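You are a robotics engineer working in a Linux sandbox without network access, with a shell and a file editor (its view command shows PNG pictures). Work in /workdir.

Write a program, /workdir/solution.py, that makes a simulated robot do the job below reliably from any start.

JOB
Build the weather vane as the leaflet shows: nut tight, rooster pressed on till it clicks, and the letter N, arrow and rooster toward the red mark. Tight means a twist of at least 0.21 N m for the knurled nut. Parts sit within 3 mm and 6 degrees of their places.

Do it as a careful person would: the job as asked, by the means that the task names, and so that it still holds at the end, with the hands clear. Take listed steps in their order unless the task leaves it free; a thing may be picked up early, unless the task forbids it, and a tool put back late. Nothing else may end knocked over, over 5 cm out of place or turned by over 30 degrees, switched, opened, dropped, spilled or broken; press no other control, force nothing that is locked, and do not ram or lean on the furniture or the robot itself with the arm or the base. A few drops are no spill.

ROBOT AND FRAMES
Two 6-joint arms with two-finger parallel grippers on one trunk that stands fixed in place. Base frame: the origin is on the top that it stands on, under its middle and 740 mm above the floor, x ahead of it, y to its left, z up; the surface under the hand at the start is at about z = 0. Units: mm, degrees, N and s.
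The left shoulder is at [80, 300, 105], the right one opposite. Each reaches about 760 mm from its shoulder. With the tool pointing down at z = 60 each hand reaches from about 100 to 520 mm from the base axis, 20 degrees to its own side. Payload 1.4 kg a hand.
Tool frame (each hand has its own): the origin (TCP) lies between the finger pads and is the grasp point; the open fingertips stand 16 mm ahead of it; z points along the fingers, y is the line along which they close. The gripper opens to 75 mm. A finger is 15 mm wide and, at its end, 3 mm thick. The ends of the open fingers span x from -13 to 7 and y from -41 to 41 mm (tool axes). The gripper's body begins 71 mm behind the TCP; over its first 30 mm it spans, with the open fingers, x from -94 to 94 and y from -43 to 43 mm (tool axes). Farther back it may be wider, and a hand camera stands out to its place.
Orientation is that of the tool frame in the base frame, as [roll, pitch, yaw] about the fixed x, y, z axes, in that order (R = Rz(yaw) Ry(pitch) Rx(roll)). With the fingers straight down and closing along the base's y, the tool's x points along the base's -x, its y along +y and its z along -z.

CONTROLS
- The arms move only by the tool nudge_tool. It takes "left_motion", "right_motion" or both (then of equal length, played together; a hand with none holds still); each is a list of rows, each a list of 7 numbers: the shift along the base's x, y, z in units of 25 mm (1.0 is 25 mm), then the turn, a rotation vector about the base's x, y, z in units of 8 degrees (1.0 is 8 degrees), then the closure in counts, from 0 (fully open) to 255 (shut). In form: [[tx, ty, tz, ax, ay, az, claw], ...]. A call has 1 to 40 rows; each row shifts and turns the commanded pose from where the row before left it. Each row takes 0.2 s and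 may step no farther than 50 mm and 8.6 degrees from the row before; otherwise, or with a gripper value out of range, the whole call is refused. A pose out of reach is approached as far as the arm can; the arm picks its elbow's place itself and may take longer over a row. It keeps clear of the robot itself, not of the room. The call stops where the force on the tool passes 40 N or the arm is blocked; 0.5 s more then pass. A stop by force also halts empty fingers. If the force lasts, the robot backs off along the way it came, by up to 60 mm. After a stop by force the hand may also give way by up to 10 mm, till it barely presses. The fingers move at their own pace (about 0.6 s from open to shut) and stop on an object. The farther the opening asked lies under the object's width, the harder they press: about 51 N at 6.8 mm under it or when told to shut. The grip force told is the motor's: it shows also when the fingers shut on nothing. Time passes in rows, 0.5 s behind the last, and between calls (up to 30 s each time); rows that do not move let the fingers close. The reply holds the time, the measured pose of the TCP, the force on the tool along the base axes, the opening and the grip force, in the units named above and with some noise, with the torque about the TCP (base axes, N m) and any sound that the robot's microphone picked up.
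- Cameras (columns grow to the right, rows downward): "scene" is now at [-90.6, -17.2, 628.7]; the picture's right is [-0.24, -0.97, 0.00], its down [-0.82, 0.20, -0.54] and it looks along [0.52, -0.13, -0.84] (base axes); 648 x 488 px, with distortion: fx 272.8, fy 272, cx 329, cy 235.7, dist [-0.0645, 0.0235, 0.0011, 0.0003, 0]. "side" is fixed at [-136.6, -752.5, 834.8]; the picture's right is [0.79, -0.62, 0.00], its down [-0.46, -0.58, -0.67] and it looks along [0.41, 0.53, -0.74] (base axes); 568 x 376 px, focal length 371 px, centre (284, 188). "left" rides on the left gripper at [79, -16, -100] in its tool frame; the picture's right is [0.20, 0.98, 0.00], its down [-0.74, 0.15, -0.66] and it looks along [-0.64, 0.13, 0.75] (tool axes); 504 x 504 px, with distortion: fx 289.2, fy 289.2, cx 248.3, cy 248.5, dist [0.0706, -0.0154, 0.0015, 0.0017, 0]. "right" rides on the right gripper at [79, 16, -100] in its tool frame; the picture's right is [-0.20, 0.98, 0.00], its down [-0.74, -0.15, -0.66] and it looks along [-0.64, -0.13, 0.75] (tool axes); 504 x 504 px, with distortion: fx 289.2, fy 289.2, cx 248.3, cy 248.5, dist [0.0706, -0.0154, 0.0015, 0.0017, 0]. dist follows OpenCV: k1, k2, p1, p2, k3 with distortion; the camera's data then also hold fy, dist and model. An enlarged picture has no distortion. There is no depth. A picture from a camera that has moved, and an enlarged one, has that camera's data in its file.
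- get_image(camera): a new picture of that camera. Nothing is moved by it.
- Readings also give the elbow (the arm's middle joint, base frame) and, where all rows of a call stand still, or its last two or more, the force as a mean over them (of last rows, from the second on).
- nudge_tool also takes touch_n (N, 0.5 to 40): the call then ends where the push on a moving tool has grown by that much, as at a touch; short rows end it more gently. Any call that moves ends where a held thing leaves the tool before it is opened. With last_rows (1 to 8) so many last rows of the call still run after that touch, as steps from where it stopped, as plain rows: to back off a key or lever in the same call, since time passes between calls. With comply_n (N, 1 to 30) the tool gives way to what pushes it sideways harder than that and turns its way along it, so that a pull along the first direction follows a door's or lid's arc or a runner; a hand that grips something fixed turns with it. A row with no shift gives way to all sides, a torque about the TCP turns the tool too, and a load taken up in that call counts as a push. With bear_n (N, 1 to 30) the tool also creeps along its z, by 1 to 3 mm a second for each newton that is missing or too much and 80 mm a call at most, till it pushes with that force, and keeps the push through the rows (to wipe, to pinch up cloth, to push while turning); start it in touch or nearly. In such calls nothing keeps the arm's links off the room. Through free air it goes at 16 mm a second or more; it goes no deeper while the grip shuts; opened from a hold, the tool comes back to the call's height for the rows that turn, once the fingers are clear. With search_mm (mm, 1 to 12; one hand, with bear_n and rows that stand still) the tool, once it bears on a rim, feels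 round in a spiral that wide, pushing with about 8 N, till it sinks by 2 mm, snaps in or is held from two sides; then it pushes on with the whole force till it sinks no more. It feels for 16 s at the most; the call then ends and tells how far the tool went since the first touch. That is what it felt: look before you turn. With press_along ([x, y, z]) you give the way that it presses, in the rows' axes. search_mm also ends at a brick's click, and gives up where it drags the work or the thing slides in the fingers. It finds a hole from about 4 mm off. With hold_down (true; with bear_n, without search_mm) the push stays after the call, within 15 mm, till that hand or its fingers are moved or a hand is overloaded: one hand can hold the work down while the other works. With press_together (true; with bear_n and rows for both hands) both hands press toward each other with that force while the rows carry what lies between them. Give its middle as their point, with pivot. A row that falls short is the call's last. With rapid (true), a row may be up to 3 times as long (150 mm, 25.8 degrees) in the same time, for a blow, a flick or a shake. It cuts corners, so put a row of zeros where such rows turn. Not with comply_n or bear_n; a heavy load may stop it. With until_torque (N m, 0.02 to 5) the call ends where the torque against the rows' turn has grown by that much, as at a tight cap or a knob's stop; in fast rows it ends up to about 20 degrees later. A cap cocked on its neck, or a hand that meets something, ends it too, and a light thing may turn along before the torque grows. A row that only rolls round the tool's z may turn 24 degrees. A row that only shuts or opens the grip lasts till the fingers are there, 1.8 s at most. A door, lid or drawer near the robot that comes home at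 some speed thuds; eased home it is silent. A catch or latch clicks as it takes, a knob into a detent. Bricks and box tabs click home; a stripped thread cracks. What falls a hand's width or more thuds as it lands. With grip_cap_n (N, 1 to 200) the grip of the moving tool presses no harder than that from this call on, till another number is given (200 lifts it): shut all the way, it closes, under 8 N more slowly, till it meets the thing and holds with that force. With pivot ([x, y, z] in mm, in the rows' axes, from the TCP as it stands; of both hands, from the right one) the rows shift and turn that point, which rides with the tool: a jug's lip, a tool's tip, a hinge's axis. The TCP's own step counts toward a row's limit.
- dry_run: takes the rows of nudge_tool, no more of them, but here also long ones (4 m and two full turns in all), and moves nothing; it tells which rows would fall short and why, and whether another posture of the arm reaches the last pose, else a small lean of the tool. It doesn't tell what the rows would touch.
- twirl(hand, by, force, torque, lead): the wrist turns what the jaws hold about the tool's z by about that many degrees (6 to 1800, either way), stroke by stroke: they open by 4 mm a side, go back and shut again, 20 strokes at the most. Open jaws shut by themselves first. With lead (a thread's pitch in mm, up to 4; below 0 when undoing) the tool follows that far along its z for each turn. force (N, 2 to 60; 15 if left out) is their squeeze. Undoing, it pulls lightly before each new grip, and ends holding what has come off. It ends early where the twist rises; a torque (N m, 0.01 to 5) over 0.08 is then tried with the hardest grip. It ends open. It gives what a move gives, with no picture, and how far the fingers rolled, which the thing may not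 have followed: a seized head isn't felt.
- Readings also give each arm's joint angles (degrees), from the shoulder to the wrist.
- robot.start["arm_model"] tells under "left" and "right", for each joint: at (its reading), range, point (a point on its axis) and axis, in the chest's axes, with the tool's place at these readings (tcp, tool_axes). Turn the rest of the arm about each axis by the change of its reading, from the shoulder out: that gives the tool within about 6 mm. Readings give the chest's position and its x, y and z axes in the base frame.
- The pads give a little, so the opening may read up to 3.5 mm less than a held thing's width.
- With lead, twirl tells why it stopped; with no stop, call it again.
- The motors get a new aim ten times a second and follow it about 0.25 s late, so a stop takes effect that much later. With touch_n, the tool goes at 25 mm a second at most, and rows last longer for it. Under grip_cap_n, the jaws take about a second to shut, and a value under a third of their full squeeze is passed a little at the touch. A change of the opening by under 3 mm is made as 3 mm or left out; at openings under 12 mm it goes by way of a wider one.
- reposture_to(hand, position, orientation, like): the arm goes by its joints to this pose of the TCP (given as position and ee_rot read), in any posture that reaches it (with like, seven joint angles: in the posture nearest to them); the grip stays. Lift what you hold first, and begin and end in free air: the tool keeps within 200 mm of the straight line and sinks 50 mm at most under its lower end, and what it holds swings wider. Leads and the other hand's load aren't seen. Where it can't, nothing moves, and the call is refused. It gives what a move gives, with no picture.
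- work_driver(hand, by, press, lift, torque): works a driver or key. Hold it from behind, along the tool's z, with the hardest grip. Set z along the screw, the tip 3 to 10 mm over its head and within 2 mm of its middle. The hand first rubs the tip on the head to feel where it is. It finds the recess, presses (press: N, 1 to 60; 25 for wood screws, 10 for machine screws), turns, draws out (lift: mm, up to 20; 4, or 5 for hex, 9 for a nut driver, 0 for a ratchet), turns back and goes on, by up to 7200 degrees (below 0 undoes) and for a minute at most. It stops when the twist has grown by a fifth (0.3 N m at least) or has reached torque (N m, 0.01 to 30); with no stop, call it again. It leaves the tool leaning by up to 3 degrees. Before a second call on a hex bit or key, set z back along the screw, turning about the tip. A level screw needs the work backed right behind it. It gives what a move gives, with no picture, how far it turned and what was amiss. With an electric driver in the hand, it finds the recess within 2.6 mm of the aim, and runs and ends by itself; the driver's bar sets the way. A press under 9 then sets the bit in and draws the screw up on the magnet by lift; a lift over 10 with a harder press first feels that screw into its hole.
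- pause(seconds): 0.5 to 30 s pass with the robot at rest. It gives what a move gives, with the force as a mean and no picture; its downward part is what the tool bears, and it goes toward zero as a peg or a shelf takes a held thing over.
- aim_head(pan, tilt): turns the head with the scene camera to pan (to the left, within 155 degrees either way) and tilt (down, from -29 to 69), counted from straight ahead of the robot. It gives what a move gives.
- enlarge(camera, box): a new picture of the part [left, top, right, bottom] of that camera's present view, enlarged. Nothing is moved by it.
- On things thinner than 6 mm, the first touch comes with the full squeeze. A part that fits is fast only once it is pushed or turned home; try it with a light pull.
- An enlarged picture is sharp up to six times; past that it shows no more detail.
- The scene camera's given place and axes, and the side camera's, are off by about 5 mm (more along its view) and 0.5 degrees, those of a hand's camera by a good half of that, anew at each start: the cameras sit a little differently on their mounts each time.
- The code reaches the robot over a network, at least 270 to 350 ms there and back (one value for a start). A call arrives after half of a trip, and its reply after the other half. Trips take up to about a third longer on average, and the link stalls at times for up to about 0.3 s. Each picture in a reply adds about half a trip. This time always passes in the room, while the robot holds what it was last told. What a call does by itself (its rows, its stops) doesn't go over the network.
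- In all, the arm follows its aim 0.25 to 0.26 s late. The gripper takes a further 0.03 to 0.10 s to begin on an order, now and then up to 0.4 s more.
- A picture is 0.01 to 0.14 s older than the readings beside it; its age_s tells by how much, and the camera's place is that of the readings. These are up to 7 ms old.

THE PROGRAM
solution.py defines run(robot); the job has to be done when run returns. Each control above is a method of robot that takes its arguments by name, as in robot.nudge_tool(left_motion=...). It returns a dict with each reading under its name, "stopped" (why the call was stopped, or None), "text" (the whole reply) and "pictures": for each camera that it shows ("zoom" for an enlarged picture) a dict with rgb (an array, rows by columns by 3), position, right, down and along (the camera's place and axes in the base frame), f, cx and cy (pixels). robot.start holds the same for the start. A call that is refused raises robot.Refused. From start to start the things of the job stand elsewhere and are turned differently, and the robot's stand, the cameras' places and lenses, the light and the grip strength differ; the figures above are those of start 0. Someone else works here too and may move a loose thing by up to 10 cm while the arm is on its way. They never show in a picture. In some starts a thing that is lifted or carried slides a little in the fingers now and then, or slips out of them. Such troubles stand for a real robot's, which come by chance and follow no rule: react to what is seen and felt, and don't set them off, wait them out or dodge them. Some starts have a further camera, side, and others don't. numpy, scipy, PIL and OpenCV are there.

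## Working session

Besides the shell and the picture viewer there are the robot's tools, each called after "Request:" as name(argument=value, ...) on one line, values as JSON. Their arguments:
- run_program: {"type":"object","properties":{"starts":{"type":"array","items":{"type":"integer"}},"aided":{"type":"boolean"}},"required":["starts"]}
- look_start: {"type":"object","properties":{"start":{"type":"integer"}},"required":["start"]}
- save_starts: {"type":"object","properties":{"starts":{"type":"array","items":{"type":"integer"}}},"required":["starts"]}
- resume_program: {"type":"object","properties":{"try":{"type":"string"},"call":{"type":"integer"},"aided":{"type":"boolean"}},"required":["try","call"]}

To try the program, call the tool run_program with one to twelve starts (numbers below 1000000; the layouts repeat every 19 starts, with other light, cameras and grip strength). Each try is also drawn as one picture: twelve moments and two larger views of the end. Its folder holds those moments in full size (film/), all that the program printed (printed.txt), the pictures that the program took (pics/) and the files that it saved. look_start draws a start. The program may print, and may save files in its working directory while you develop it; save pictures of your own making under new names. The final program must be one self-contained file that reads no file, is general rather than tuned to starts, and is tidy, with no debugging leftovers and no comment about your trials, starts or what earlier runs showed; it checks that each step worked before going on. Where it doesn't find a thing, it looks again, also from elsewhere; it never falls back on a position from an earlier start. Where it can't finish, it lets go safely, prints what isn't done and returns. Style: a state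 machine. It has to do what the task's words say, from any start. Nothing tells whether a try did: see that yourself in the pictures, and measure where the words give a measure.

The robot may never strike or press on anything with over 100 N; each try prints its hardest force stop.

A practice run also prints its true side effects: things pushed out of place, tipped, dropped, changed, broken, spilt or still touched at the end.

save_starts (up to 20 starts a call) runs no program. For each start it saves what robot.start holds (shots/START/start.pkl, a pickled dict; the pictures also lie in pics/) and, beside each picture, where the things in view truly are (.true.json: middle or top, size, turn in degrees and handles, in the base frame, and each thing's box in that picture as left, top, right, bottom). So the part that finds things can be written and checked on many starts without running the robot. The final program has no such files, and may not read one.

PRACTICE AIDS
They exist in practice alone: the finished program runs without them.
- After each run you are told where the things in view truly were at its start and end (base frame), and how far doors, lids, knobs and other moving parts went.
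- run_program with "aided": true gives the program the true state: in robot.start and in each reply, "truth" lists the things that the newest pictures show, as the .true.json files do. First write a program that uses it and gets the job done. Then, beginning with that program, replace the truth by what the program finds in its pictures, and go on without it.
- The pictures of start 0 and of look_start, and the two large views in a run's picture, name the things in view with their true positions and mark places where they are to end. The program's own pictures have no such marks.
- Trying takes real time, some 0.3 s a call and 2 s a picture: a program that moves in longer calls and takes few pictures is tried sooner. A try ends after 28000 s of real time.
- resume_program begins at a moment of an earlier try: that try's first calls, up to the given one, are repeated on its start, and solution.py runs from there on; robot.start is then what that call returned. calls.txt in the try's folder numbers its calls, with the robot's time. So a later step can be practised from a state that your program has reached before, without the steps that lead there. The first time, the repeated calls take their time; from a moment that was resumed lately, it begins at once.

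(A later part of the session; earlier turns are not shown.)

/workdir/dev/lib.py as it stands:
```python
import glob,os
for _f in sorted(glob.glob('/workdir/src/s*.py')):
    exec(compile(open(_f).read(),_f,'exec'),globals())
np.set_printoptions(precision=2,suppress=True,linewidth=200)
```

```bash
cd /workdir && cat dev/harness.py dev/drops.py kl.sh dev/mk.sh; ls runs | tail -8
```

```text
"""Logging, overlays and checkpoints for practice runs."""
from sim2 import *
import lib,sys,os,re
class Proxy:
    def __init__(s,robot,n=0): s.r=robot;s.n=n;s.start=robot.start;s.Refused=robot.Refused;s.last=None;s.verbose=False;s.truth={}
    def __getattr__(s,name):
        def call(**kw):
            r=getattr(s.r,name)(**kw);s.n+=1
            for t in r.get('truth') or []: s.truth[TN.get(t['name'],t['name'])]=t
            if name=='nudge_tool':
                s.last=r;h='left' if 'left_motion' in kw else 'right';rows=np.array(kw[h+'_motion']);opt={k:v for k,v in kw.items() if 'motion' not in k}
                extra=r['text'].split('\n')
                extra=' | '.join(l for l in extra if not l.startswith(('left_','right_','t:','chest','head')) and 'joints allow' not in l)
                LOG('#%d t%.1f %s n%d d%s c%d %s -> p%s F%s M%s gap%.1f/%.0f %s'%(s.n,r['t'],h[0],len(rows),np.round(rows[:,:6].sum(0)*[25,25,25,8,8,8],1),rows[-1,6],opt or '',r[h+'_position'],r.get(h+'_mean force') or r[h+'_contact_force'],r[h+'_torque'],r[h+'_finger_gap'],r[h+'_finger_force'],extra))
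            return r
        return call
def LOG(*a):
    with open('log.txt','a') as f: print(re.sub(' +',' ',' '.join(map(str,a))),file=f)
def overlay(view,shape,where,faces,col,im,k=1):
    e=Edges(view,shape,where,faces,1500)
    for u in e.pixels:
        u=(u+0.5)*k-0.5;cv2.circle(im,(int(u[0]*16),int(u[1]*16)),7,col,-1,cv2.LINE_AA,4)
_M=lib.Match.__init__
CUR={'robot':None}
def _match(self,view,shape,expected,covariance,faces,*a,**k):
    t0=time.process_time();_M(self,view,shape,expected,covariance,faces,*a,**k)
    if CUR['robot'] is None: return
    name=next((n for n,s in SHAPES.items() if s is shape),'other');n=CUR['robot'].n
    if not hasattr(view,'im'): view.im=(255*(view.rgb[...,::-1]/255.)**0.75).astype(np.uint8)
    overlay(view,shape,self.pose,faces,(0,255,0) if self.found>0.55 else (0,0,255),view.im)
    os.makedirs('ov',exist_ok=True);cv2.imwrite('ov/%04d.jpg'%n,view.im,[1,90])
    if self.count:
        os.makedirs('m',exist_ok=True)
        if not os.path.exists('m/%04d.png'%n): cv2.imwrite('m/%04d.png'%n,view.rgb[...,::-1])
        near=faces[(faces[...,2].min(1)<expected[2,3]+150)].astype(np.float32)
        pickle.dump(dict(focal=view.focal,centre=view.centre,name=name,expected=expected,covariance=covariance,faces=near,pose=self.pose,found=self.found),open('m/%04d_%s.pkl'%(n,name),'wb'))
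    if self.count: LOG('   @%d %-10s found %.2f n%d off%s sd%s cpu%.1f'%(n,name,self.found,self.count,np.round(difference(self.pose,expected),1),np.round(np.sqrt(np.diag(covariance)),1),time.process_time()-t0))
lib.Match.__init__=_match
def begin(robot,n=0):
    p=CUR['robot']=Proxy(robot,n);return p
def checkpoint(rig,tag,**more):
    r=rig.robot;rig.robot=None
    pickle.dump((rig,r.n,more),open('ck_%s.pkl'%tag.replace(' ','_'),'wb'));rig.robot=r;LOG('== checkpoint',tag,'call',r.n);print('ck',tag,r.n,end='; ')
def restore(robot,path):
    rig,n,more=pickle.load(open(path,'rb'));rig.robot=begin(robot,n)
    for t in rig.things.values():
        t.shape=SHAPES[t.name]
        if not hasattr(t,'entry'): t.entry=PART[t.name].entry if t.parent else 0
    for a in rig.arms.values():
        if not hasattr(a,'aim'): a.aim=a.read
    return rig,more
def which_start():
    return int(os.path.basename(os.getcwd()).split('start')[1].split('_')[0])

def load_match(f):
    d=pickle.load(open(f,'rb'));rgb=cv2.imread(f[:f.rindex('/')+5]+'.png')[...,::-1]
    d['view']=View(dict(right=(1,0,0),down=(0,1,0),along=(0,0,1),position=(0,0,0),f=d['focal'][0],fy=d['focal'][1],cx=d['centre'][0]+.5,cy=d['centre'][1]+.5,rgb=rgb));d['file']=f
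    return d


STATES='wake survey choose find offer_arrow pick shove carry set_down insert click release check tighten point finish recover give_up inspect_all hand_over'.split()
def _wrap(name):
    f=getattr(lib.Job,name)
    @functools.wraps(f)
    def g(self):
        r=self.rig.robot;part=self.todo[0].name if self.todo else '-'
        LOG('== %s %s call %d t%.0f real%.0f'%(name,part,r.n,r.last['t'] if r.last else 0,time.time()-T0))
        if name in('choose','tighten','point','recover','insert','finish'):
            self.rig.robot=None;pickle.dump((self,name,r.n),open('ck_%04d_%s_%s.pkl'%(r.n,name,part.replace(' ','')),'wb'));self.rig.robot=r
        try: nxt=f(self)
        except Exception as e:
            LOG('!! TROUBLE',name,part,'call',r.n,repr(e))
            if part in 'NSWE' and ('nowhere' in repr(e) or self.tries>8) and not any(a.load for a in self.rig.arms.values()):
                LOG('!! SKIP',part);print('SKIP',part);return self.next_step
            if 'nowhere' in repr(e) or self.tries>8: raise RuntimeError('abort: '+repr(e))
            raise
        hs=lambda:' '.join('%s %.1f'%(n,heading(inverse(self.rig.things['base'].pose())@self.rig.things[n].pose())) for n in('mast','cross','arrow') if self.rig.things[n].bearers()[0].name=='base')
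        if name=='check': LOG('SEAT',part,difference(self.rig.things[part].relative(),self.leg.berth.seat),hs())
        if name in('tighten','finish'): LOG('SEAT --',hs(),'base',self.rig.things['base'].pose()[:3,3].round(1),'%.1f'%heading(self.rig.things['base'].pose()))
        return nxt
    setattr(lib.Job,name,g)
T0=time.time()
for _n in STATES:
    if hasattr(lib.Job,_n): _wrap(_n)
def _log_fn(name,after):
    f=getattr(lib,name)
    def g(*a,**k):
        v=f(*a,**k);after(v,*a,**k);return v
    setattr(lib,name,g)
_log_fn('inspect',lambda v,rig,leg,c:LOG('OFF',leg.arm.load.name,difference(inverse(leg.berth.pose()@spin(leg.turn))@leg.arm.load.pose(),np.eye(4)),'grip',difference(leg.arm.load.relative()@leg.hold.tool,np.eye(4))))
def _plan(l):
  if not l.berth: return LOG('PLAN shove',l.arm.hand,l.hold.width)
  LOG('PLAN',l.hold.name,l.arm.hand,'tilt',tilt_of(l.hold),'w',l.hold.width,'cost %.1f'%l.cost,'turn',l.turn,'skew',l.side and l.side[1],'->',l.berth.host and l.berth.host.name,'final' if l.berth.final else 'aloft' if l.berth.aloft else 'rest',l.berth.place()[:3,3].round())
_log_fn('reach_for',lambda *a:None)
_rf=lib.reach_for
def _reach(rig,thing,leg): _plan(leg);return _rf(rig,thing,leg)
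lib.reach_for=_reach
_log_fn('plan_placing',lambda v,*a:_plan(v))
_sb=lib.Site.best
def _best(s,r):
    keep,CUR['robot']=CUR['robot'],None;v=_sb(s,r);CUR['robot']=keep
    if keep:
        view,eye,faces,_=s.sights[-1];im=view.rgb[...,::-1].copy();overlay(view,s.shape,eye@v[1],faces,(255,0,0),im);os.makedirs('ov',exist_ok=True);cv2.imwrite('ov/%04d.jpg'%keep.n,im)
        LOG('HUNT site call',keep.n,len(s.sights),s.spot.round(),'%.2f'%v[0],v[1][:3,3].round(),'up',v[1][2,:3],'yaw %.0f'%heading(v[1]))
    return v
lib.Site.best=_best
_log_fn('make_sure',lambda v,rig,part,w:LOG('HUNT sure',v,rig.things[part.name].pose()[:3,3].round(1),'up',rig.things[part.name].pose()[2,:3],'low %.1f'%rig.things[part.name].points()[:,2].min()))
_log_fn('look_at_load',lambda v,rig,arm:LOG('LOAD',v,rig.belief[arm.load.name]))
_log_fn('plan_strokes',lambda v,rig:LOG('PLAN strokes',v[0].hand,tilt_of(v[1]),v[2:]))
_log_fn('heading_on_base',lambda v,rig,t:LOG('HEADING %s %.1f'%(t.name,v),'call',rig.robot.n))
def _wl(name):
    f=getattr(lib.Wrench,name)
    def g(s,*a):
        v=f(s,*a);LOG('NUT',name,v,s.nut.relative()[:3,3],'Mz %.2f'%s.arm.torque[2]);return v
    setattr(lib.Wrench,name,g)
_wl('look');_wl('pull')
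def devrun(robot,ck=None,only=None):
    if ck:
        job,name,n=pickle.load(open(ck,'rb'));job.rig.robot=begin(robot,n)
        for t in job.rig.things.values(): t.shape=SHAPES[t.name]
        job.todo=[PARTS[p.name] for p in job.todo]
        for k,v in dict(tries=0,shunned=[],hitches=0,spot=None).items():
            if not hasattr(job,k): setattr(job,k,v)
        if not hasattr(job.rig,'random'): job.rig.random=np.random.default_rng(0)
        if not hasattr(job.rig,'clicked'): job.rig.clicked=False
        job.home=job.choose
    else: job,name=lib.Job(begin(robot)),'wake'
    if only: job.todo=[PARTS[n] for n in only]
    try: job.run(getattr(job,name))
    except Exception:
        import traceback;print(traceback.format_exc()[-1500:]);LOG(traceback.format_exc())
    print('base %.1f'%heading(job.rig.things['base'].pose()),'calls',job.rig.robot.n,'real %d'%(time.time()-T0))
"""Practice only: opens the fingers somewhere on a carry, and records pictures of where the part lands."""
from harness import *
import lib
class Dropped(Exception): pass
class Dropper(Proxy):
    left=None
    def nudge_tool(s,**kw):
        call=Proxy.__getattr__(s,'nudge_tool')
        h='left' if 'left_motion' in kw else 'right';rows=kw[h+'_motion'];arm=s.rig.arms[h] if s.left is not None else None
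        if arm is None or not arm.load: return call(**kw)
        along=np.cumsum(norm(np.array(rows)[:,:3]*25))
        if along[-1]<s.left: s.left-=along[-1];return call(**kw)
        k=int(np.argmax(along>=s.left));s.left=None
        rows=[list(r) for r in rows[:k+2]]
        for r in rows[k:]: r[6]=claw_for(arm.gap+14)
        rows+=[[0,0,0,0,0,0,rows[-1][6]]]*2
        call(**{h+'_motion':rows});LOG('DROP',arm.load.name,'call',s.n,s.last[h+'_position'])
        r=call(**{h+'_motion':[[0,0,0,0,0,0,255]]});r['stopped']='the held thing left the tool'
        return r
def start_dropper(robot,n=0):
    p=CUR['robot']=Dropper(robot,n);return p
def sight(rig,cam,pts,margin):
    v=rig.picture(cam,pts,margin)
    return dict(cam=cam.name,rgb=v.rgb,valid=v.valid,focal=v.focal,centre=v.centre,pose=cam.pose(),arms=np.vstack([a.faces() for a in rig.arms.values()]).astype(np.float32))
def collect(robot,names,mast_first=True):
    rng=np.random.default_rng(which_start());p=start_dropper(robot);job=lib.Job(p);rig=p.rig=job.rig
    job.todo=[PARTS['mast']] if mast_first else []
    if mast_first: job.run(job.wake)
    else: job.wake();job.survey()
    def place(n): return rig.things['base'].pose() if n=='base' else place(PARTS[n].host)@PARTS[n].seat
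    for name in names:
        part,th=PARTS[name],rig.things[name];job.todo=[part];job.shunned=[];job.tries=0
        job.goal=lambda:Berth(None,place(name),part.entry,dict.fromkeys(ANY_TURN if name in('arrow','rooster') else part.same,0))
        try:
            s=p.left=float(rng.uniform(15,300))
            try:
                job.pick();arm=job.leg.arm;rig.travel(arm,goal_of(job.leg,job.leg.berth.entry+HOVER))
                p.left=0;rig.glide(arm,shift(z=2)@arm.pose())
            except Trouble as e:
                if 'slipped' not in str(e): raise
            p.left=None;arm=job.leg.arm;at=th.pose();th.forget();arm.load=None;arm.aim=arm.read
            rig.note(p.pause(seconds=4))
            wide=[sight(rig,rig.cameras[arm.hand],None,0)];p.truth.pop(name,None)
            for a in rig.arms.values(): park(rig,a)
            for pan in (-15,-60,35):
                rig.note(p.aim_head(pan=pan,tilt=58));wide.append(sight(rig,rig.cameras['scene'],None,0))
            t=p.truth.get(name);close=[]
            if t:
                c=np.array(t['centre'],float);pass
                pts=c+np.r_[rng.normal(size=2)*6,0]+circle(part.size+35,0)
                for cam in close_views(rig,pts,(0,0,190+part.size),(-55,20,170+part.size),(55,20,170+part.size)): close.append(sight(rig,cam,pts,0))
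                close.append(sight(rig,head_on(rig,c),pts,0));t=p.truth.get(name)
            r,rig.robot=rig.robot,None
            pickle.dump(dict(name=name,s=s,at=at,truth=t,wide=wide,close=close,rig=rig,start=which_start(),call=p.n,all=dict(p.truth)),open('drop_%s.pkl'%name.replace(' ',''),'wb'));rig.robot=r
            print(name,'s%.0f'%s,at[:3,3].round(),t and (t['centre'],t['tilt']),len(close),end='; ')
        except (Trouble,robot.Refused) as e:
            print(name,'FAIL',str(e)[:60],end='; ');p.left=None
            for a in rig.arms.values():
                if a.load: a.load.forget();a.load=None;rig.grip(a,75)

def droprun(robot,names,ck=None,only=None):
    """The whole job; each of these parts is let fall once."""
    import harness
    names=list(names);rng=np.random.default_rng(which_start());harness.begin=start_dropper;pick=lib.Job.pick
    @functools.wraps(pick)
    def g(job):
        p=job.rig.robot;p.rig=job.rig
        if job.part.name in names and not isinstance(job.thing.parent,Arm): names.remove(job.part.name);p.left=float(rng.uniform(15,250))
        return pick(job)
    lib.Job.pick=g
    devrun(robot,ck,only)
#!/bin/bash
# usage: kl.sh RUN [from-call [to-call]] : log lines; without a range only the key lines
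L=/workdir/runs/$1/log.txt
if [ -z "$2" ]; then grep -E '^(==|!!|PLAN|SEAT|NUT|HEADING|HUNT|DROP)' $L | grep -vE '^== (release|check|carry|choose|insert)' | cut -c1-150
else awk -v a=$2 -v b=${3:-99999} '{ if ($1 ~ /^[#@][0-9]+$/) n=substr($1,2)+0; if (n>=a && n<=b) print }' $L | cut -c1-${4:-210}; fi
#!/bin/bash
# mk.sh [checkpoint path] : writes the dev stub
if [ -z "$1" ]; then cp /workdir/dev/sol_dev.py /workdir/solution.py; else
cat > /workdir/solution.py <<EOT
import sys;sys.path.insert(0,'/workdir/dev')
from harness import *
def run(robot):
    devrun(robot,'$(realpath $1)')
EOT
fi
033_start57
033_start62
033_start65
033_start70
033_start73
033_start74
034_start41
034_start42
```

```bash
cd /workdir && ./kl.sh 034_start42 | cut -c1-130 | sed -n 1,200p | grep -v '^SEAT' | head -170
```

```text
== wake mast call 0 t0 real0
== survey mast call 2 t7 real3
== pick mast call 87 t124 real114
PLAN mast right tilt 48 w 12 cost 0.6 turn 90 skew 0 -> base final [ 393. -298. 55.]
PLAN mast right tilt 45 w 12 cost 0.0 turn 90 skew None -> base final [ 391. -298. 55.]
DROP mast call 102 [378.0, -275.1, 225.5]
!! TROUBLE carry mast call 103 Trouble('the mast slipped out of the fingers')
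== recover mast call 103 t157 real142
== find mast call 105 t159 real143
HUNT site call 114 2 [ 353. -254. 0.] 0.35 [ 431. -322. 28.] up [0.53 0.76 0.38] yaw -156
HUNT sure False [ 0. 0. -2000.] up [0. 0. 1.] low -2032.2
HUNT site call 120 2 [ 304. -304. 0.] 0.66 [ 267. -323. 21.] up [ 1. -0.03 -0.07] yaw -89
HUNT site call 122 3 [ 304. -304. 0.] 0.71 [ 270. -328. 15.] up [ 0.04 1. -0.05] yaw 22
HUNT sure True [ 267.2 -330.2 28.9] up [-0.06 0.99 -0.16] low -1.7
== pick mast call 123 t196 real195
== shove mast call 123 t196 real199
PLAN shove right 0
== find mast call 130 t227 real213
HUNT site call 139 2 [ 339. -350. 0.] 0.72 [ 273. -326. 13.] up [ 0.05 1. -0.05] yaw 23
HUNT site call 141 3 [ 339. -350. 0.] 0.71 [ 273. -326. 15.] up [ 0.06 1. -0.05] yaw 22
HUNT sure True [ 272.5 -326.3 14.8] up [ 0.03 1. -0.06] low 0.7
== pick mast call 142 t249 real243
PLAN mast right tilt 76 w 12 cost 3.7 turn 90 skew 0 -> base final [ 394. -295. 55.]
PLAN mast right tilt 75 w 12 cost 1.0 turn 90 skew None -> base final [ 395. -295. 55.]
== pick sleeve call 172 t305 real277
PLAN sleeve right tilt 46 w 28 cost 3.6 turn 90 skew 0 -> mast final [ 394. -295. 60.]
PLAN sleeve right tilt 46 w 28 cost 3.2 turn 90 skew None -> mast final [ 394. -295. 60.]
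DROP sleeve call 185 [216.3, -712.2, 134.7]
!! TROUBLE carry sleeve call 186 Trouble('the sleeve slipped out of the fingers')
== recover sleeve call 186 t347 real310
== find sleeve call 188 t349 real311
HUNT site call 195 2 [ 210. -699. 0.] 0.97 [ 209. -700. 25.] up [ 0.01 0. -1. ] yaw -105
HUNT site call 197 3 [ 210. -699. 0.] 0.97 [ 209. -700. 25.] up [-0. 0.01 -1. ] yaw -24
HUNT sure True [ 209.1 -700.2 25. ] up [-0. 0. -1.] low -0.1
== pick sleeve call 198 t369 real339
PLAN sleeve right tilt 30 w 28 cost 4.4 turn 90 skew 0 -> mast final [ 394. -295. 60.]
PLAN sleeve right tilt 30 w 28 cost 4.3 turn 90 skew None -> mast final [ 394. -295. 60.]
== pick large ball call 224 t435 real387
PLAN large ball right tilt 46 w 56 cost 2.5 turn 90 skew 0 -> mast final [ 394. -295. 85.]
PLAN large ball right tilt 47 w 56 cost 2.0 turn 90 skew None -> mast final [ 394. -295. 85.]
== pick cross call 255 t495 real436
PLAN cross right tilt 38 w 24.8 cost 0.4 turn 90 skew 0 -> mast final [ 393. -295. 135.]
!! TROUBLE pick cross call 259 Trouble('the cross is not where it was')
== recover cross call 259 t508 real443
== find cross call 261 t512 real444
HUNT site call 266 2 [ 341. -658. 0.] 0.80 [ 344. -667. -1.] up [0. 0. 1.] yaw 100
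HUNT site call 268 3 [ 341. -658. 0.] 0.80 [ 344. -667. -1.] up [0. 0. 1.] yaw 100
HUNT sure True [ 343.6 -666.5 -0.1] up [-0. 0. 1.] low -0.2
== pick cross call 269 t527 real465
PLAN cross right tilt 38 w 24.8 cost 2.3 turn 90 skew 0 -> mast final [ 393. -295. 135.]
PLAN cross right tilt 38 w 24.8 cost 0.2 turn 90 skew None -> mast final [ 393. -295. 135.]
DROP cross call 280 [398.2, -602.7, 181.4]
!! TROUBLE carry cross call 281 Trouble('the cross slipped out of the fingers')
== recover cross call 281 t557 real482
== find cross call 283 t559 real483
HUNT site call 290 2 [ 386. -650. 0.] 0.80 [ 386. -655. 0.] up [-0. 0. 1.] yaw 103
HUNT site call 292 3 [ 386. -650. 0.] 0.80 [ 386. -655. -1.] up [ 0. -0. 1.] yaw -77
HUNT sure True [ 385.7 -654.7 -0.1] up [ 0. -0. 1.] low -0.2
== pick cross call 293 t576 real504
PLAN cross right tilt 38 w 24.8 cost 4.3 turn 90 skew 0 -> mast final [ 393. -295. 135.]
PLAN cross right tilt 38 w 24.8 cost 0.2 turn 90 skew None -> mast final [ 393. -295. 135.]
== pick S call 327 t635 real562
PLAN S right tilt 32 w 29.9 cost 1.0 turn 0 skew 0 -> cross final [ 393. -210. 153.]
PLAN S right tilt 31 w 29.9 cost 0.0 turn 0 skew None -> cross final [ 393. -210. 153.]
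DROP S call 340 [273.6, -112.3, 162.5]
!! TROUBLE carry S call 341 Trouble('the S slipped out of the fingers')
== recover S call 341 t664 real581
== find S call 343 t666 real582
HUNT site call 349 2 [259. -73. 0.] 0.83 [236. -81. 12.] up [-0.01 -1. 0.01] yaw -73
HUNT site call 351 3 [259. -73. 0.] 0.82 [236. -81. 12.] up [-0.01 -1. 0. ] yaw -73
HUNT sure True [237. -82. 13.] up [-0.01 -1. -0. ] low 9.6
== pick S call 352 t684 real606
PLAN S left tilt 75 w 29.9 cost 10.1 turn 0 skew 0 -> holder rest [ 313. -137. 43.]
!! TROUBLE pick S call 360 Trouble('the fingers missed the S')
== recover S call 360 t710 real619
== pick S call 362 t712 real620
PLAN S left tilt 75 w 29.9 cost 11.8 turn 0 skew 0 -> holder rest [ 310. -133. 42.]
!! TROUBLE pick S call 365 Trouble('the S is not where it was')
== recover S call 365 t716 real624
== find S call 367 t719 real625
HUNT site call 373 2 [ 233. -118. 0.] 0.85 [ 247. -123. 12.] up [-0.01 -1. -0.01] yaw 71
HUNT site call 375 3 [ 233. -118. 0.] 0.85 [ 247. -123. 12.] up [-0.01 -1. -0.01] yaw 71
HUNT sure True [ 245.7 -124.1 13. ] up [-0. -1. -0.] low 9.6
== pick S call 376 t740 real655
PLAN S right tilt -90 w 10 cost 6.7 turn 0 skew 0 -> None aloft [331. -95. 272.]
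PLAN S right tilt -90 w 10 cost 0.3 turn 0 skew None -> None aloft [331. -95. 272.]
== pick S call 387 t778 real679
PLAN S left tilt 20 w 6 cost 3.4 turn 0 skew 0 -> holder rest [ 310. -135. 42.]
PLAN S left tilt 20 w 6 cost 0.0 turn 0 skew None -> holder rest [ 309. -135. 42.]
== pick S call 418 t828 real742
PLAN S right tilt 48 w 29.9 cost 0.5 turn 0 skew 0 -> cross final [ 391. -208. 152.]
PLAN S right tilt 47 w 29.9 cost 0.0 turn 0 skew None -> cross final [ 391. -208. 152.]
== pick N call 465 t896 real803
PLAN N right tilt 48 w 30 cost 1.4 turn 0 skew 0 -> cross final [ 393. -377. 154.]
PLAN N right tilt 47 w 30 cost 0.0 turn 0 skew None -> cross final [ 393. -377. 154.]
DROP N call 480 [172.0, -102.3, 115.9]
!! TROUBLE carry N call 481 Trouble('the N slipped out of the fingers')
== recover N call 481 t930 real825
== find N call 483 t932 real826
== pick N call 485 t932 real828
PLAN N right tilt 20 w 30 cost 1.4 turn 0 skew 0 -> cross final [ 393. -377. 154.]
!! TROUBLE pick N call 488 Trouble('the N is not where it was')
== recover N call 488 t939 real831
== find N call 490 t942 real832
== pick N call 506 t965 real850
PLAN N right tilt 48 w 30 cost 3.5 turn 0 skew 0 -> cross final [ 393. -377. 155.]
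PLAN N right tilt 47 w 30 cost 0.0 turn 0 skew None -> cross final [ 393. -377. 155.]
== pick W call 534 t1016 real898
PLAN W right tilt 24 w 6 cost 1.0 turn 180 skew 0 -> cross final [ 477. -291. 153.]
PLAN W right tilt 25 w 6 cost 0.3 turn 180 skew None -> cross final [ 477. -291. 153.]
DROP W call 547 [393.1, -126.7, 185.4]
!! TROUBLE carry W call 548 Trouble('the W slipped out of the fingers')
== recover W call 548 t1048 real920
== find W call 550 t1050 real921
HUNT site call 555 2 [ 411. -110. 0.] 0.82 [ 382. -123. 3.] up [ 0. -1. -0.01] yaw -89
HUNT site call 557 3 [ 411. -110. 0.] 0.83 [ 382. -123. 4.] up [ 0. 1. -0.01] yaw 91
HUNT sure True [ 381.5 -122.8 3.5] up [ 0.01 1. -0.01] low 0.1
== pick W call 558 t1067 real945
PLAN W left tilt 120 w 10 cost 7.1 turn 0 skew 0 -> None aloft [334. 17. 275.]
!! TROUBLE pick W call 566 Trouble('the fingers missed the W')
== recover W call 566 t1095 real957
== pick W call 568 t1097 real959
PLAN W left tilt 120 w 10 cost 7.1 turn 0 skew 0 -> None aloft [404. 17. 135.]
PLAN W left tilt 120 w 10 cost 0.2 turn 0 skew None -> None aloft [404. 17. 135.]
!! TROUBLE carry W call 579 Trouble('the W slipped out of the fingers')
== recover W call 579 t1114 real973
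== find W call 581 t1116 real974
HUNT site call 588 2 [ 380. -123. 0.] 0.86 [ 375. -121. 5.] up [-0. -1. -0.01] yaw -89
HUNT site call 590 3 [ 380. -123. 0.] 0.85 [ 376. -122. 4.] up [ 0. 1. -0.01] yaw 91
HUNT sure True [ 375.6 -121.8 3.3] up [ 0. 1. -0.01] low -0.1
== pick W call 591 t1139 real1001
PLAN W right tilt 105 w 10 cost 6.1 turn 0 skew 0 -> None aloft [263. -90. 138.]
PLAN W right tilt 106 w 10 cost 0.3 turn 0 skew None -> None aloft [263. -90. 138.]
== pick W call 602 t1169 real1018
PLAN W left tilt 32 w 40.4 cost 2.7 turn 0 skew 0 -> holder rest [ 310. -136. 43.]
PLAN W left tilt 32 w 40.4 cost 0.0 turn 0 skew None -> holder rest [ 310. -136. 43.]
== pick W call 629 t1210 real1054
PLAN W right tilt 32 w 6 cost 0.1 turn 0 skew 0 -> cross final [ 477. -291. 153.]
PLAN W right tilt 31 w 6 cost 0.0 turn 0 skew None -> cross final [ 477. -291. 153.]
== pick E call 655 t1255 real1096
PLAN E right tilt 24 w 6 cost 1.0 turn 0 skew 0 -> cross final [ 307. -295. 153.]
PLAN E right tilt 24 w 6 cost 0.1 turn 0 skew None -> cross final [ 307. -295. 153.]
DROP E call 668 [293.0, -281.8, 207.6]
!! TROUBLE carry E call 669 Trouble('the E slipped out of the fingers')
== recover E call 669 t1285 real1115
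== find E call 671 t1287 real1116
HUNT site call 687 2 [ 227. -242. 0.] 0.89 [ 244. -248. 8.] up [ 0.43 -0.9 -0.04] yaw 74
HUNT site call 689 3 [ 227. -242. 0.] 0.89 [ 244. -248. 8.] up [ 0.43 -0.9 -0.04] yaw 74
HUNT sure True [ 243. -247.7 9.8] up [ 0.46 -0.89 -0.04] low -0.3
== pick E call 690 t1330 real1153
PLAN E right tilt 0 w 42.3 cost 7.3 turn 0 skew 0 -> None aloft [393. 49. 177.]
!! TROUBLE pick E call 698 Trouble('the fingers missed the E')
== recover E call 698 t1349 real1163
== pick E call 700 t1351 real1164
PLAN E right tilt 0 w 42.3 cost 9.7 turn 0 skew 0 -> None aloft [393. 49. 177.]
!! TROUBLE pick E call 712 Trouble('the fingers missed the E')
== recover E call 712 t1368 real1177
== pick E call 714 t1371 real1179
PLAN E left tilt 27 w 42.3 cost 8.8 turn 0 skew 0 -> None aloft [273. -59. 189.]
!! TROUBLE pick E call 723 Trouble('the fingers missed the E')
== recover E call 723 t1395 real1195
== pick E call 725 t1397 real1196
PLAN E right tilt -60 w 28.0 cost 4.7 turn 0 skew 0 -> holder rest [ 306. -137. 44.]
PLAN E right tilt -60 w 28.0 cost 1.3 turn 0 skew None -> holder rest [ 306. -137. 44.]
!! TROUBLE insert E call 783 Trouble('something is in the way of the right hand')
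```

```bash
cd /workdir && ./kl.sh 034_start42 352 361 190; echo; ./kl.sh 034_start42 558 579 190
```

```text
 @352 S found 0.85 n503 off[-0.8 0.1 -1.2 0.3 -0.1 0.2] sd[2.5 2.9 2.7 3. 3. 3. ] cpu0.1
HUNT sure True [237. -82. 13.] up [-0.01 -1. -0. ] low 9.6
== choose S call 352 t684 real606
== pick S call 352 t684 real606
#353 t697.1 r n25 d[ -21.1 -352.8 201.7 -6.1 -16.1 -143.7] c0 -> p[241.9, -457.2, 290.3] F[0.8, 0.1, -1.0] M[0.0, -0.03, 0.0] gap75.1/0 
PLAN S left tilt 75 w 29.9 cost 10.1 turn 0 skew 0 -> holder rest [ 313. -137. 43.]
#354 t701.9 l n19 d[ 27.2 -546.6 -220.6 -27.4 49.3 -36.3] c113 -> p[291.5, -92.8, 83.2] F[-3.2, 3.5, -1.2] M[-0.09, -0.09, 0.0] gap42.1/0 
 @355 holder found 0.68 n80 off[ 4.7 -5.5 -3.8 -0.3 -0.1 -0.3] sd[2.6 2.2 3. 0.5 0.4 0.5] cpu0.1
 @355 holder found 0.86 n73 off[ 9.3 -6.1 -2. 0.8 -0.8 -0.4] sd[4.8 4.2 3.5 1.1 2. 3.6] cpu0.1
 @355 S found 0.32 n449 off[-0.2 0. -0.9 -0. -0.2 0. ] sd[0.7 0.7 1.5 0.5 0.6 0.4] cpu0.0
 @355 S found 0.79 n461 off[5.9 0.5 0.6 0.7 0.5 0.3] sd[4.1 3.7 2.4 1.1 2.1 3.6] cpu0.1
#356 t704.7 l n6 d[-18.7 4.9 -25. 1.1 1.7 0.5] c113 -> p[269.6, -86.3, 56.5] F[1.7, -1.0, 0.7] M[0.04, 0.01, -0.04] gap42.1/0 
 @357 holder found 0.70 n85 off[ 0.4 -1.3 1.4 0.8 -0.1 0.2] sd[0.7 0.7 1.2 0.3 0.3 0.3] cpu0.0
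 @357 holder found 0.92 n72 off[ 4.6 -1.6 0.5 1.1 -0.6 0.2] sd[4. 3.7 2.2 1.1 2. 3.6] cpu0.1
 @357 S found 0.77 n452 off[ 0.2 -1.5 -0.2 -0.1 0.1 0. ] sd[0.6 0.7 1. 0.6 0.7 0.4] cpu0.0
 @357 S found 0.80 n452 off[ 0.2 -1.4 -0.4 0. 0.2 0. ] sd[4. 3.7 2.1 1.2 2.1 3.6] cpu0.1
#358 t707.2 l n4 d[ -4.8 -4.5 -21.9 -1.2 -0.8 0.2] c113 -> p[265.8, -91.0, 35.0] F[3.4, -4.4, 0.2] M[0.06, 0.0, 0.03] gap42.1/0 
#359 t708.4 l n1 d[0. 0. 0. 0. 0. 0.] c255 {'grip_cap_n': 200} -> p[265.4, -90.8, 34.0] F[0.94, -1.14, -0.3] M[0.03, -0.02, 0.0] gap0.0/37 
#360 t709.8 l n1 d[0. 0. 0. 0. 0. 0.] c113 -> p[264.2, -90.8, 34.6] F[1.26, -1.18, 0.02] M[-0.03, 0.04, 0.02] gap42.1/0 
!! TROUBLE pick S call 360 Trouble('the fingers missed the S')
== recover S call 360 t710 real619
#361 t711.1 r n2 d[-2.6 -1.8 -0.5 0.2 0.3 0.3] c0 -> p[239.9, -459.8, 290.5] F[0.6, 1.1, 1.3] M[0.03, 0.0, -0.08] gap75.1/0 

 @558 W found 0.90 n532 off[-0.1 0.6 -1.3 -0.1 0.3 0.2] sd[2.3 2.8 2.8 3. 3. 3. ] cpu0.1
HUNT sure True [ 381.5 -122.8 3.5] up [ 0.01 1. -0.01] low 0.1
== choose W call 558 t1067 real945
== pick W call 558 t1067 real945
#559 t1081.8 r n20 d[-149.4 -306.1 154.2 15.1 -38.6 -98.7] c0 -> p[242.7, -457.6, 290.9] F[0.3, 1.0, 1.8] M[-0.01, 0.02, -0.03] gap75.1/0 
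PLAN W left tilt 120 w 10 cost 7.1 turn 0 skew 0 -> None aloft [334. 17. 275.]
#560 t1086.9 l n21 d[ 58.6 -615.7 -202. -12.1 10.9 -40. ] c180 -> p[317.4, -153.4, 103.4] F[-2.1, 5.3, -1.4] M[-0.05, 0.0, -0.01] gap22.1/0 
 @561 holder found 0.94 n66 off[ 2.5 1.6 -1.4 0.3 0.2 0.1] sd[1.7 1.5 1.7 0.3 0.4 0.3] cpu0.1
 @561 W found 0.95 n470 off[ 0.2 -0.4 0.9 0.1 -0.1 -0.3] sd[0.7 0.8 1.1 0.5 0.4 0.5] cpu0.0
#562 t1089.9 l n7 d[ 25.6 3.1 -47.1 -0.2 0.1 0.3] c180 -> p[342.4, -150.1, 56.4] F[-0.4, -0.1, 1.1] M[0.05, -0.01, 0.0] gap22.1/0 
#563 t1091.7 l n5 d[ 13.7 -0.4 -20.6 0.2 0. -0. ] c180 -> p[357.0, -149.6, 34.3] F[-1.5, 3.5, -0.2] M[0.01, -0.01, 0.01] gap22.1/0 
#564 t1092.8 l n1 d[-0.9 -0.9 1.5 0.2 0. -0. ] c180 -> p[355.9, -151.0, 36.5] F[-2.6, 3.2, -0.3] M[-0.03, -0.01, -0.02] gap22.1/0 
#565 t1094.0 l n1 d[0. 0. 0. 0. 0. 0.] c255 {'grip_cap_n': 200} -> p[355.8, -150.8, 36.1] F[0.11, -0.39, 0.41] M[-0.01, 0.02, 0.0] gap0.0/39 
#566 t1095.2 l n1 d[0. 0. 0. 0. 0. 0.] c180 -> p[355.7, -151.1, 35.3] F[0.75, -1.45, 0.79] M[0.01, -0.01, 0.02] gap21.9/0 
!! TROUBLE pick W call 566 Trouble('the fingers missed the W')
== recover W call 566 t1095 real957
#567 t1096.3 r n1 d[-2.1 -1.5 -0.1 -0.3 0.4 -0. ] c0 -> p[240.7, -459.1, 290.4] F[1.6, 0.1, 1.3] M[-0.01, 0.0, -0.02] gap75.1/0 
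#568 t1097.4 l n1 d[-0.4 -0.5 -0.5 0.3 0.2 0.1] c180 -> p[355.6, -151.0, 35.2] F[1.2, -0.7, 0.4] M[-0.01, 0.03, 0.02] gap21.9/0 
== choose W call 568 t1097 real959
== pick W call 568 t1097 real959
PLAN W left tilt 120 w 10 cost 7.1 turn 0 skew 0 -> None aloft [404. 17. 135.]
#569 t1100.8 l n6 d[-38.5 1.4 67.1 -0.2 0.4 -0. ] c180 -> p[318.1, -150.3, 101.5] F[-1.1, 3.6, -0.9] M[-0.05, 0.0, -0.03] gap21.9/0 
#570 t1101.9 l n1 d[-1.4 1.5 2.1 -0.8 -0.7 0.2] c180 -> p[316.3, -148.2, 102.2] F[-1.1, 0.6, -1.0] M[-0.01, 0.0, -0.03] gap21.9/0 
 @571 holder found 0.93 n65 off[-0.4 0. -0.9 -0. -0.1 0.1] sd[0.5 0.7 0.7 0.2 0.2 0.2] cpu0.0
 @571 W found 0.90 n483 off[-0.4 0.5 1.1 0.1 -1. 0.4] sd[0.3 0.4 1. 0.3 0.2 0.3] cpu0.0
 @571 W found 0.91 n486 off[-0.3 0.3 1.8 0.1 -1.5 0.3] sd[4. 1.5 3.9 1.1 3.8 1.7] cpu0.1
#572 t1104.8 l n7 d[ 28.8 -1.1 -45.4 -0.2 -0.6 -1.6] c180 -> p[343.6, -149.5, 59.4] F[-2.9, 3.9, -1.3] M[0.0, 0.0, 0.01] gap21.9/0 
 @573 W found 0.86 n245 off[ 1.6 0.4 1.8 -0. 0.3 0.2] sd[0.7 0.7 1.2 0.3 0.3 0.4] cpu0.0
#574 t1107.2 l n5 d[ 14.4 1.1 -24. 0.8 0.3 -0.2] c180 -> p[358.6, -148.7, 36.1] F[0.2, 0.7, 0.0] M[0.02, 0.0, 0.03] gap21.9/0 
#575 t1108.4 l n1 d[0. 0. 0. 0. 0. 0.] c255 {'grip_cap_n': 200} -> p[358.1, -148.8, 34.5] F[0.87, -2.21, 1.02] M[0.01, -0.01, -0.03] gap8.6/53 
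#576 t1110.6 l n7 d[ 0.4 -1. 15.4 -0.2 -0.4 -0.3] c255 -> p[359.6, -149.6, 49.9] F[-1.7, 3.7, -1.6] M[-0.01, -0.02, 0.0] gap8.6/53 
== carry W call 576 t1111 real969
 @577 W found 0.26 n195 off[ 0.2 -0.5 -2.2 -0.1 -1.4 0.5] sd[0.8 0.7 1.2 1.5 0.8 0.8] cpu0.1
 @577 W found 0.38 n194 off[ 3.5 -2.3 -8.5 -12.8 7.8 1. ] sd[1.1 2.6 2.7 4.2 1.8 1.8] cpu0.1
 @578 W found 0.28 n192 off[ 0.1 -0.5 -1.9 -0.5 -1.3 0.9] sd[0.8 0.7 1.2 1.5 0.8 0.8] cpu0.1
 @578 W found 0.44 n182 off[ 1.9 -2.9 14.6 -8.1 11.1 10.6] sd[ 2.3 7.4 7.5 11.9 4.9 4.8] cpu0.1
LOAD False [-0.36 0. -0.01 0. -0.3 -0.05]
PLAN W left tilt 120 w 10 cost 0.2 turn 0 skew None -> None aloft [404. 17. 135.]
#579 t1113.8 l n6 d[-31.8 1.8 54.5 -0.2 0.2 -0. ] c255 -> p[340.6, -149.0, 82.8] F[0.3, 1.3, -1.1] M[-0.05, -0.02, -0.04] gap0.0/40 stopped in row 4 (left hand): the held thing left the tool
!! TROUBLE carry W call 579 Trouble('the W slipped out of the fingers')
== recover W call 579 t1114 real973
```

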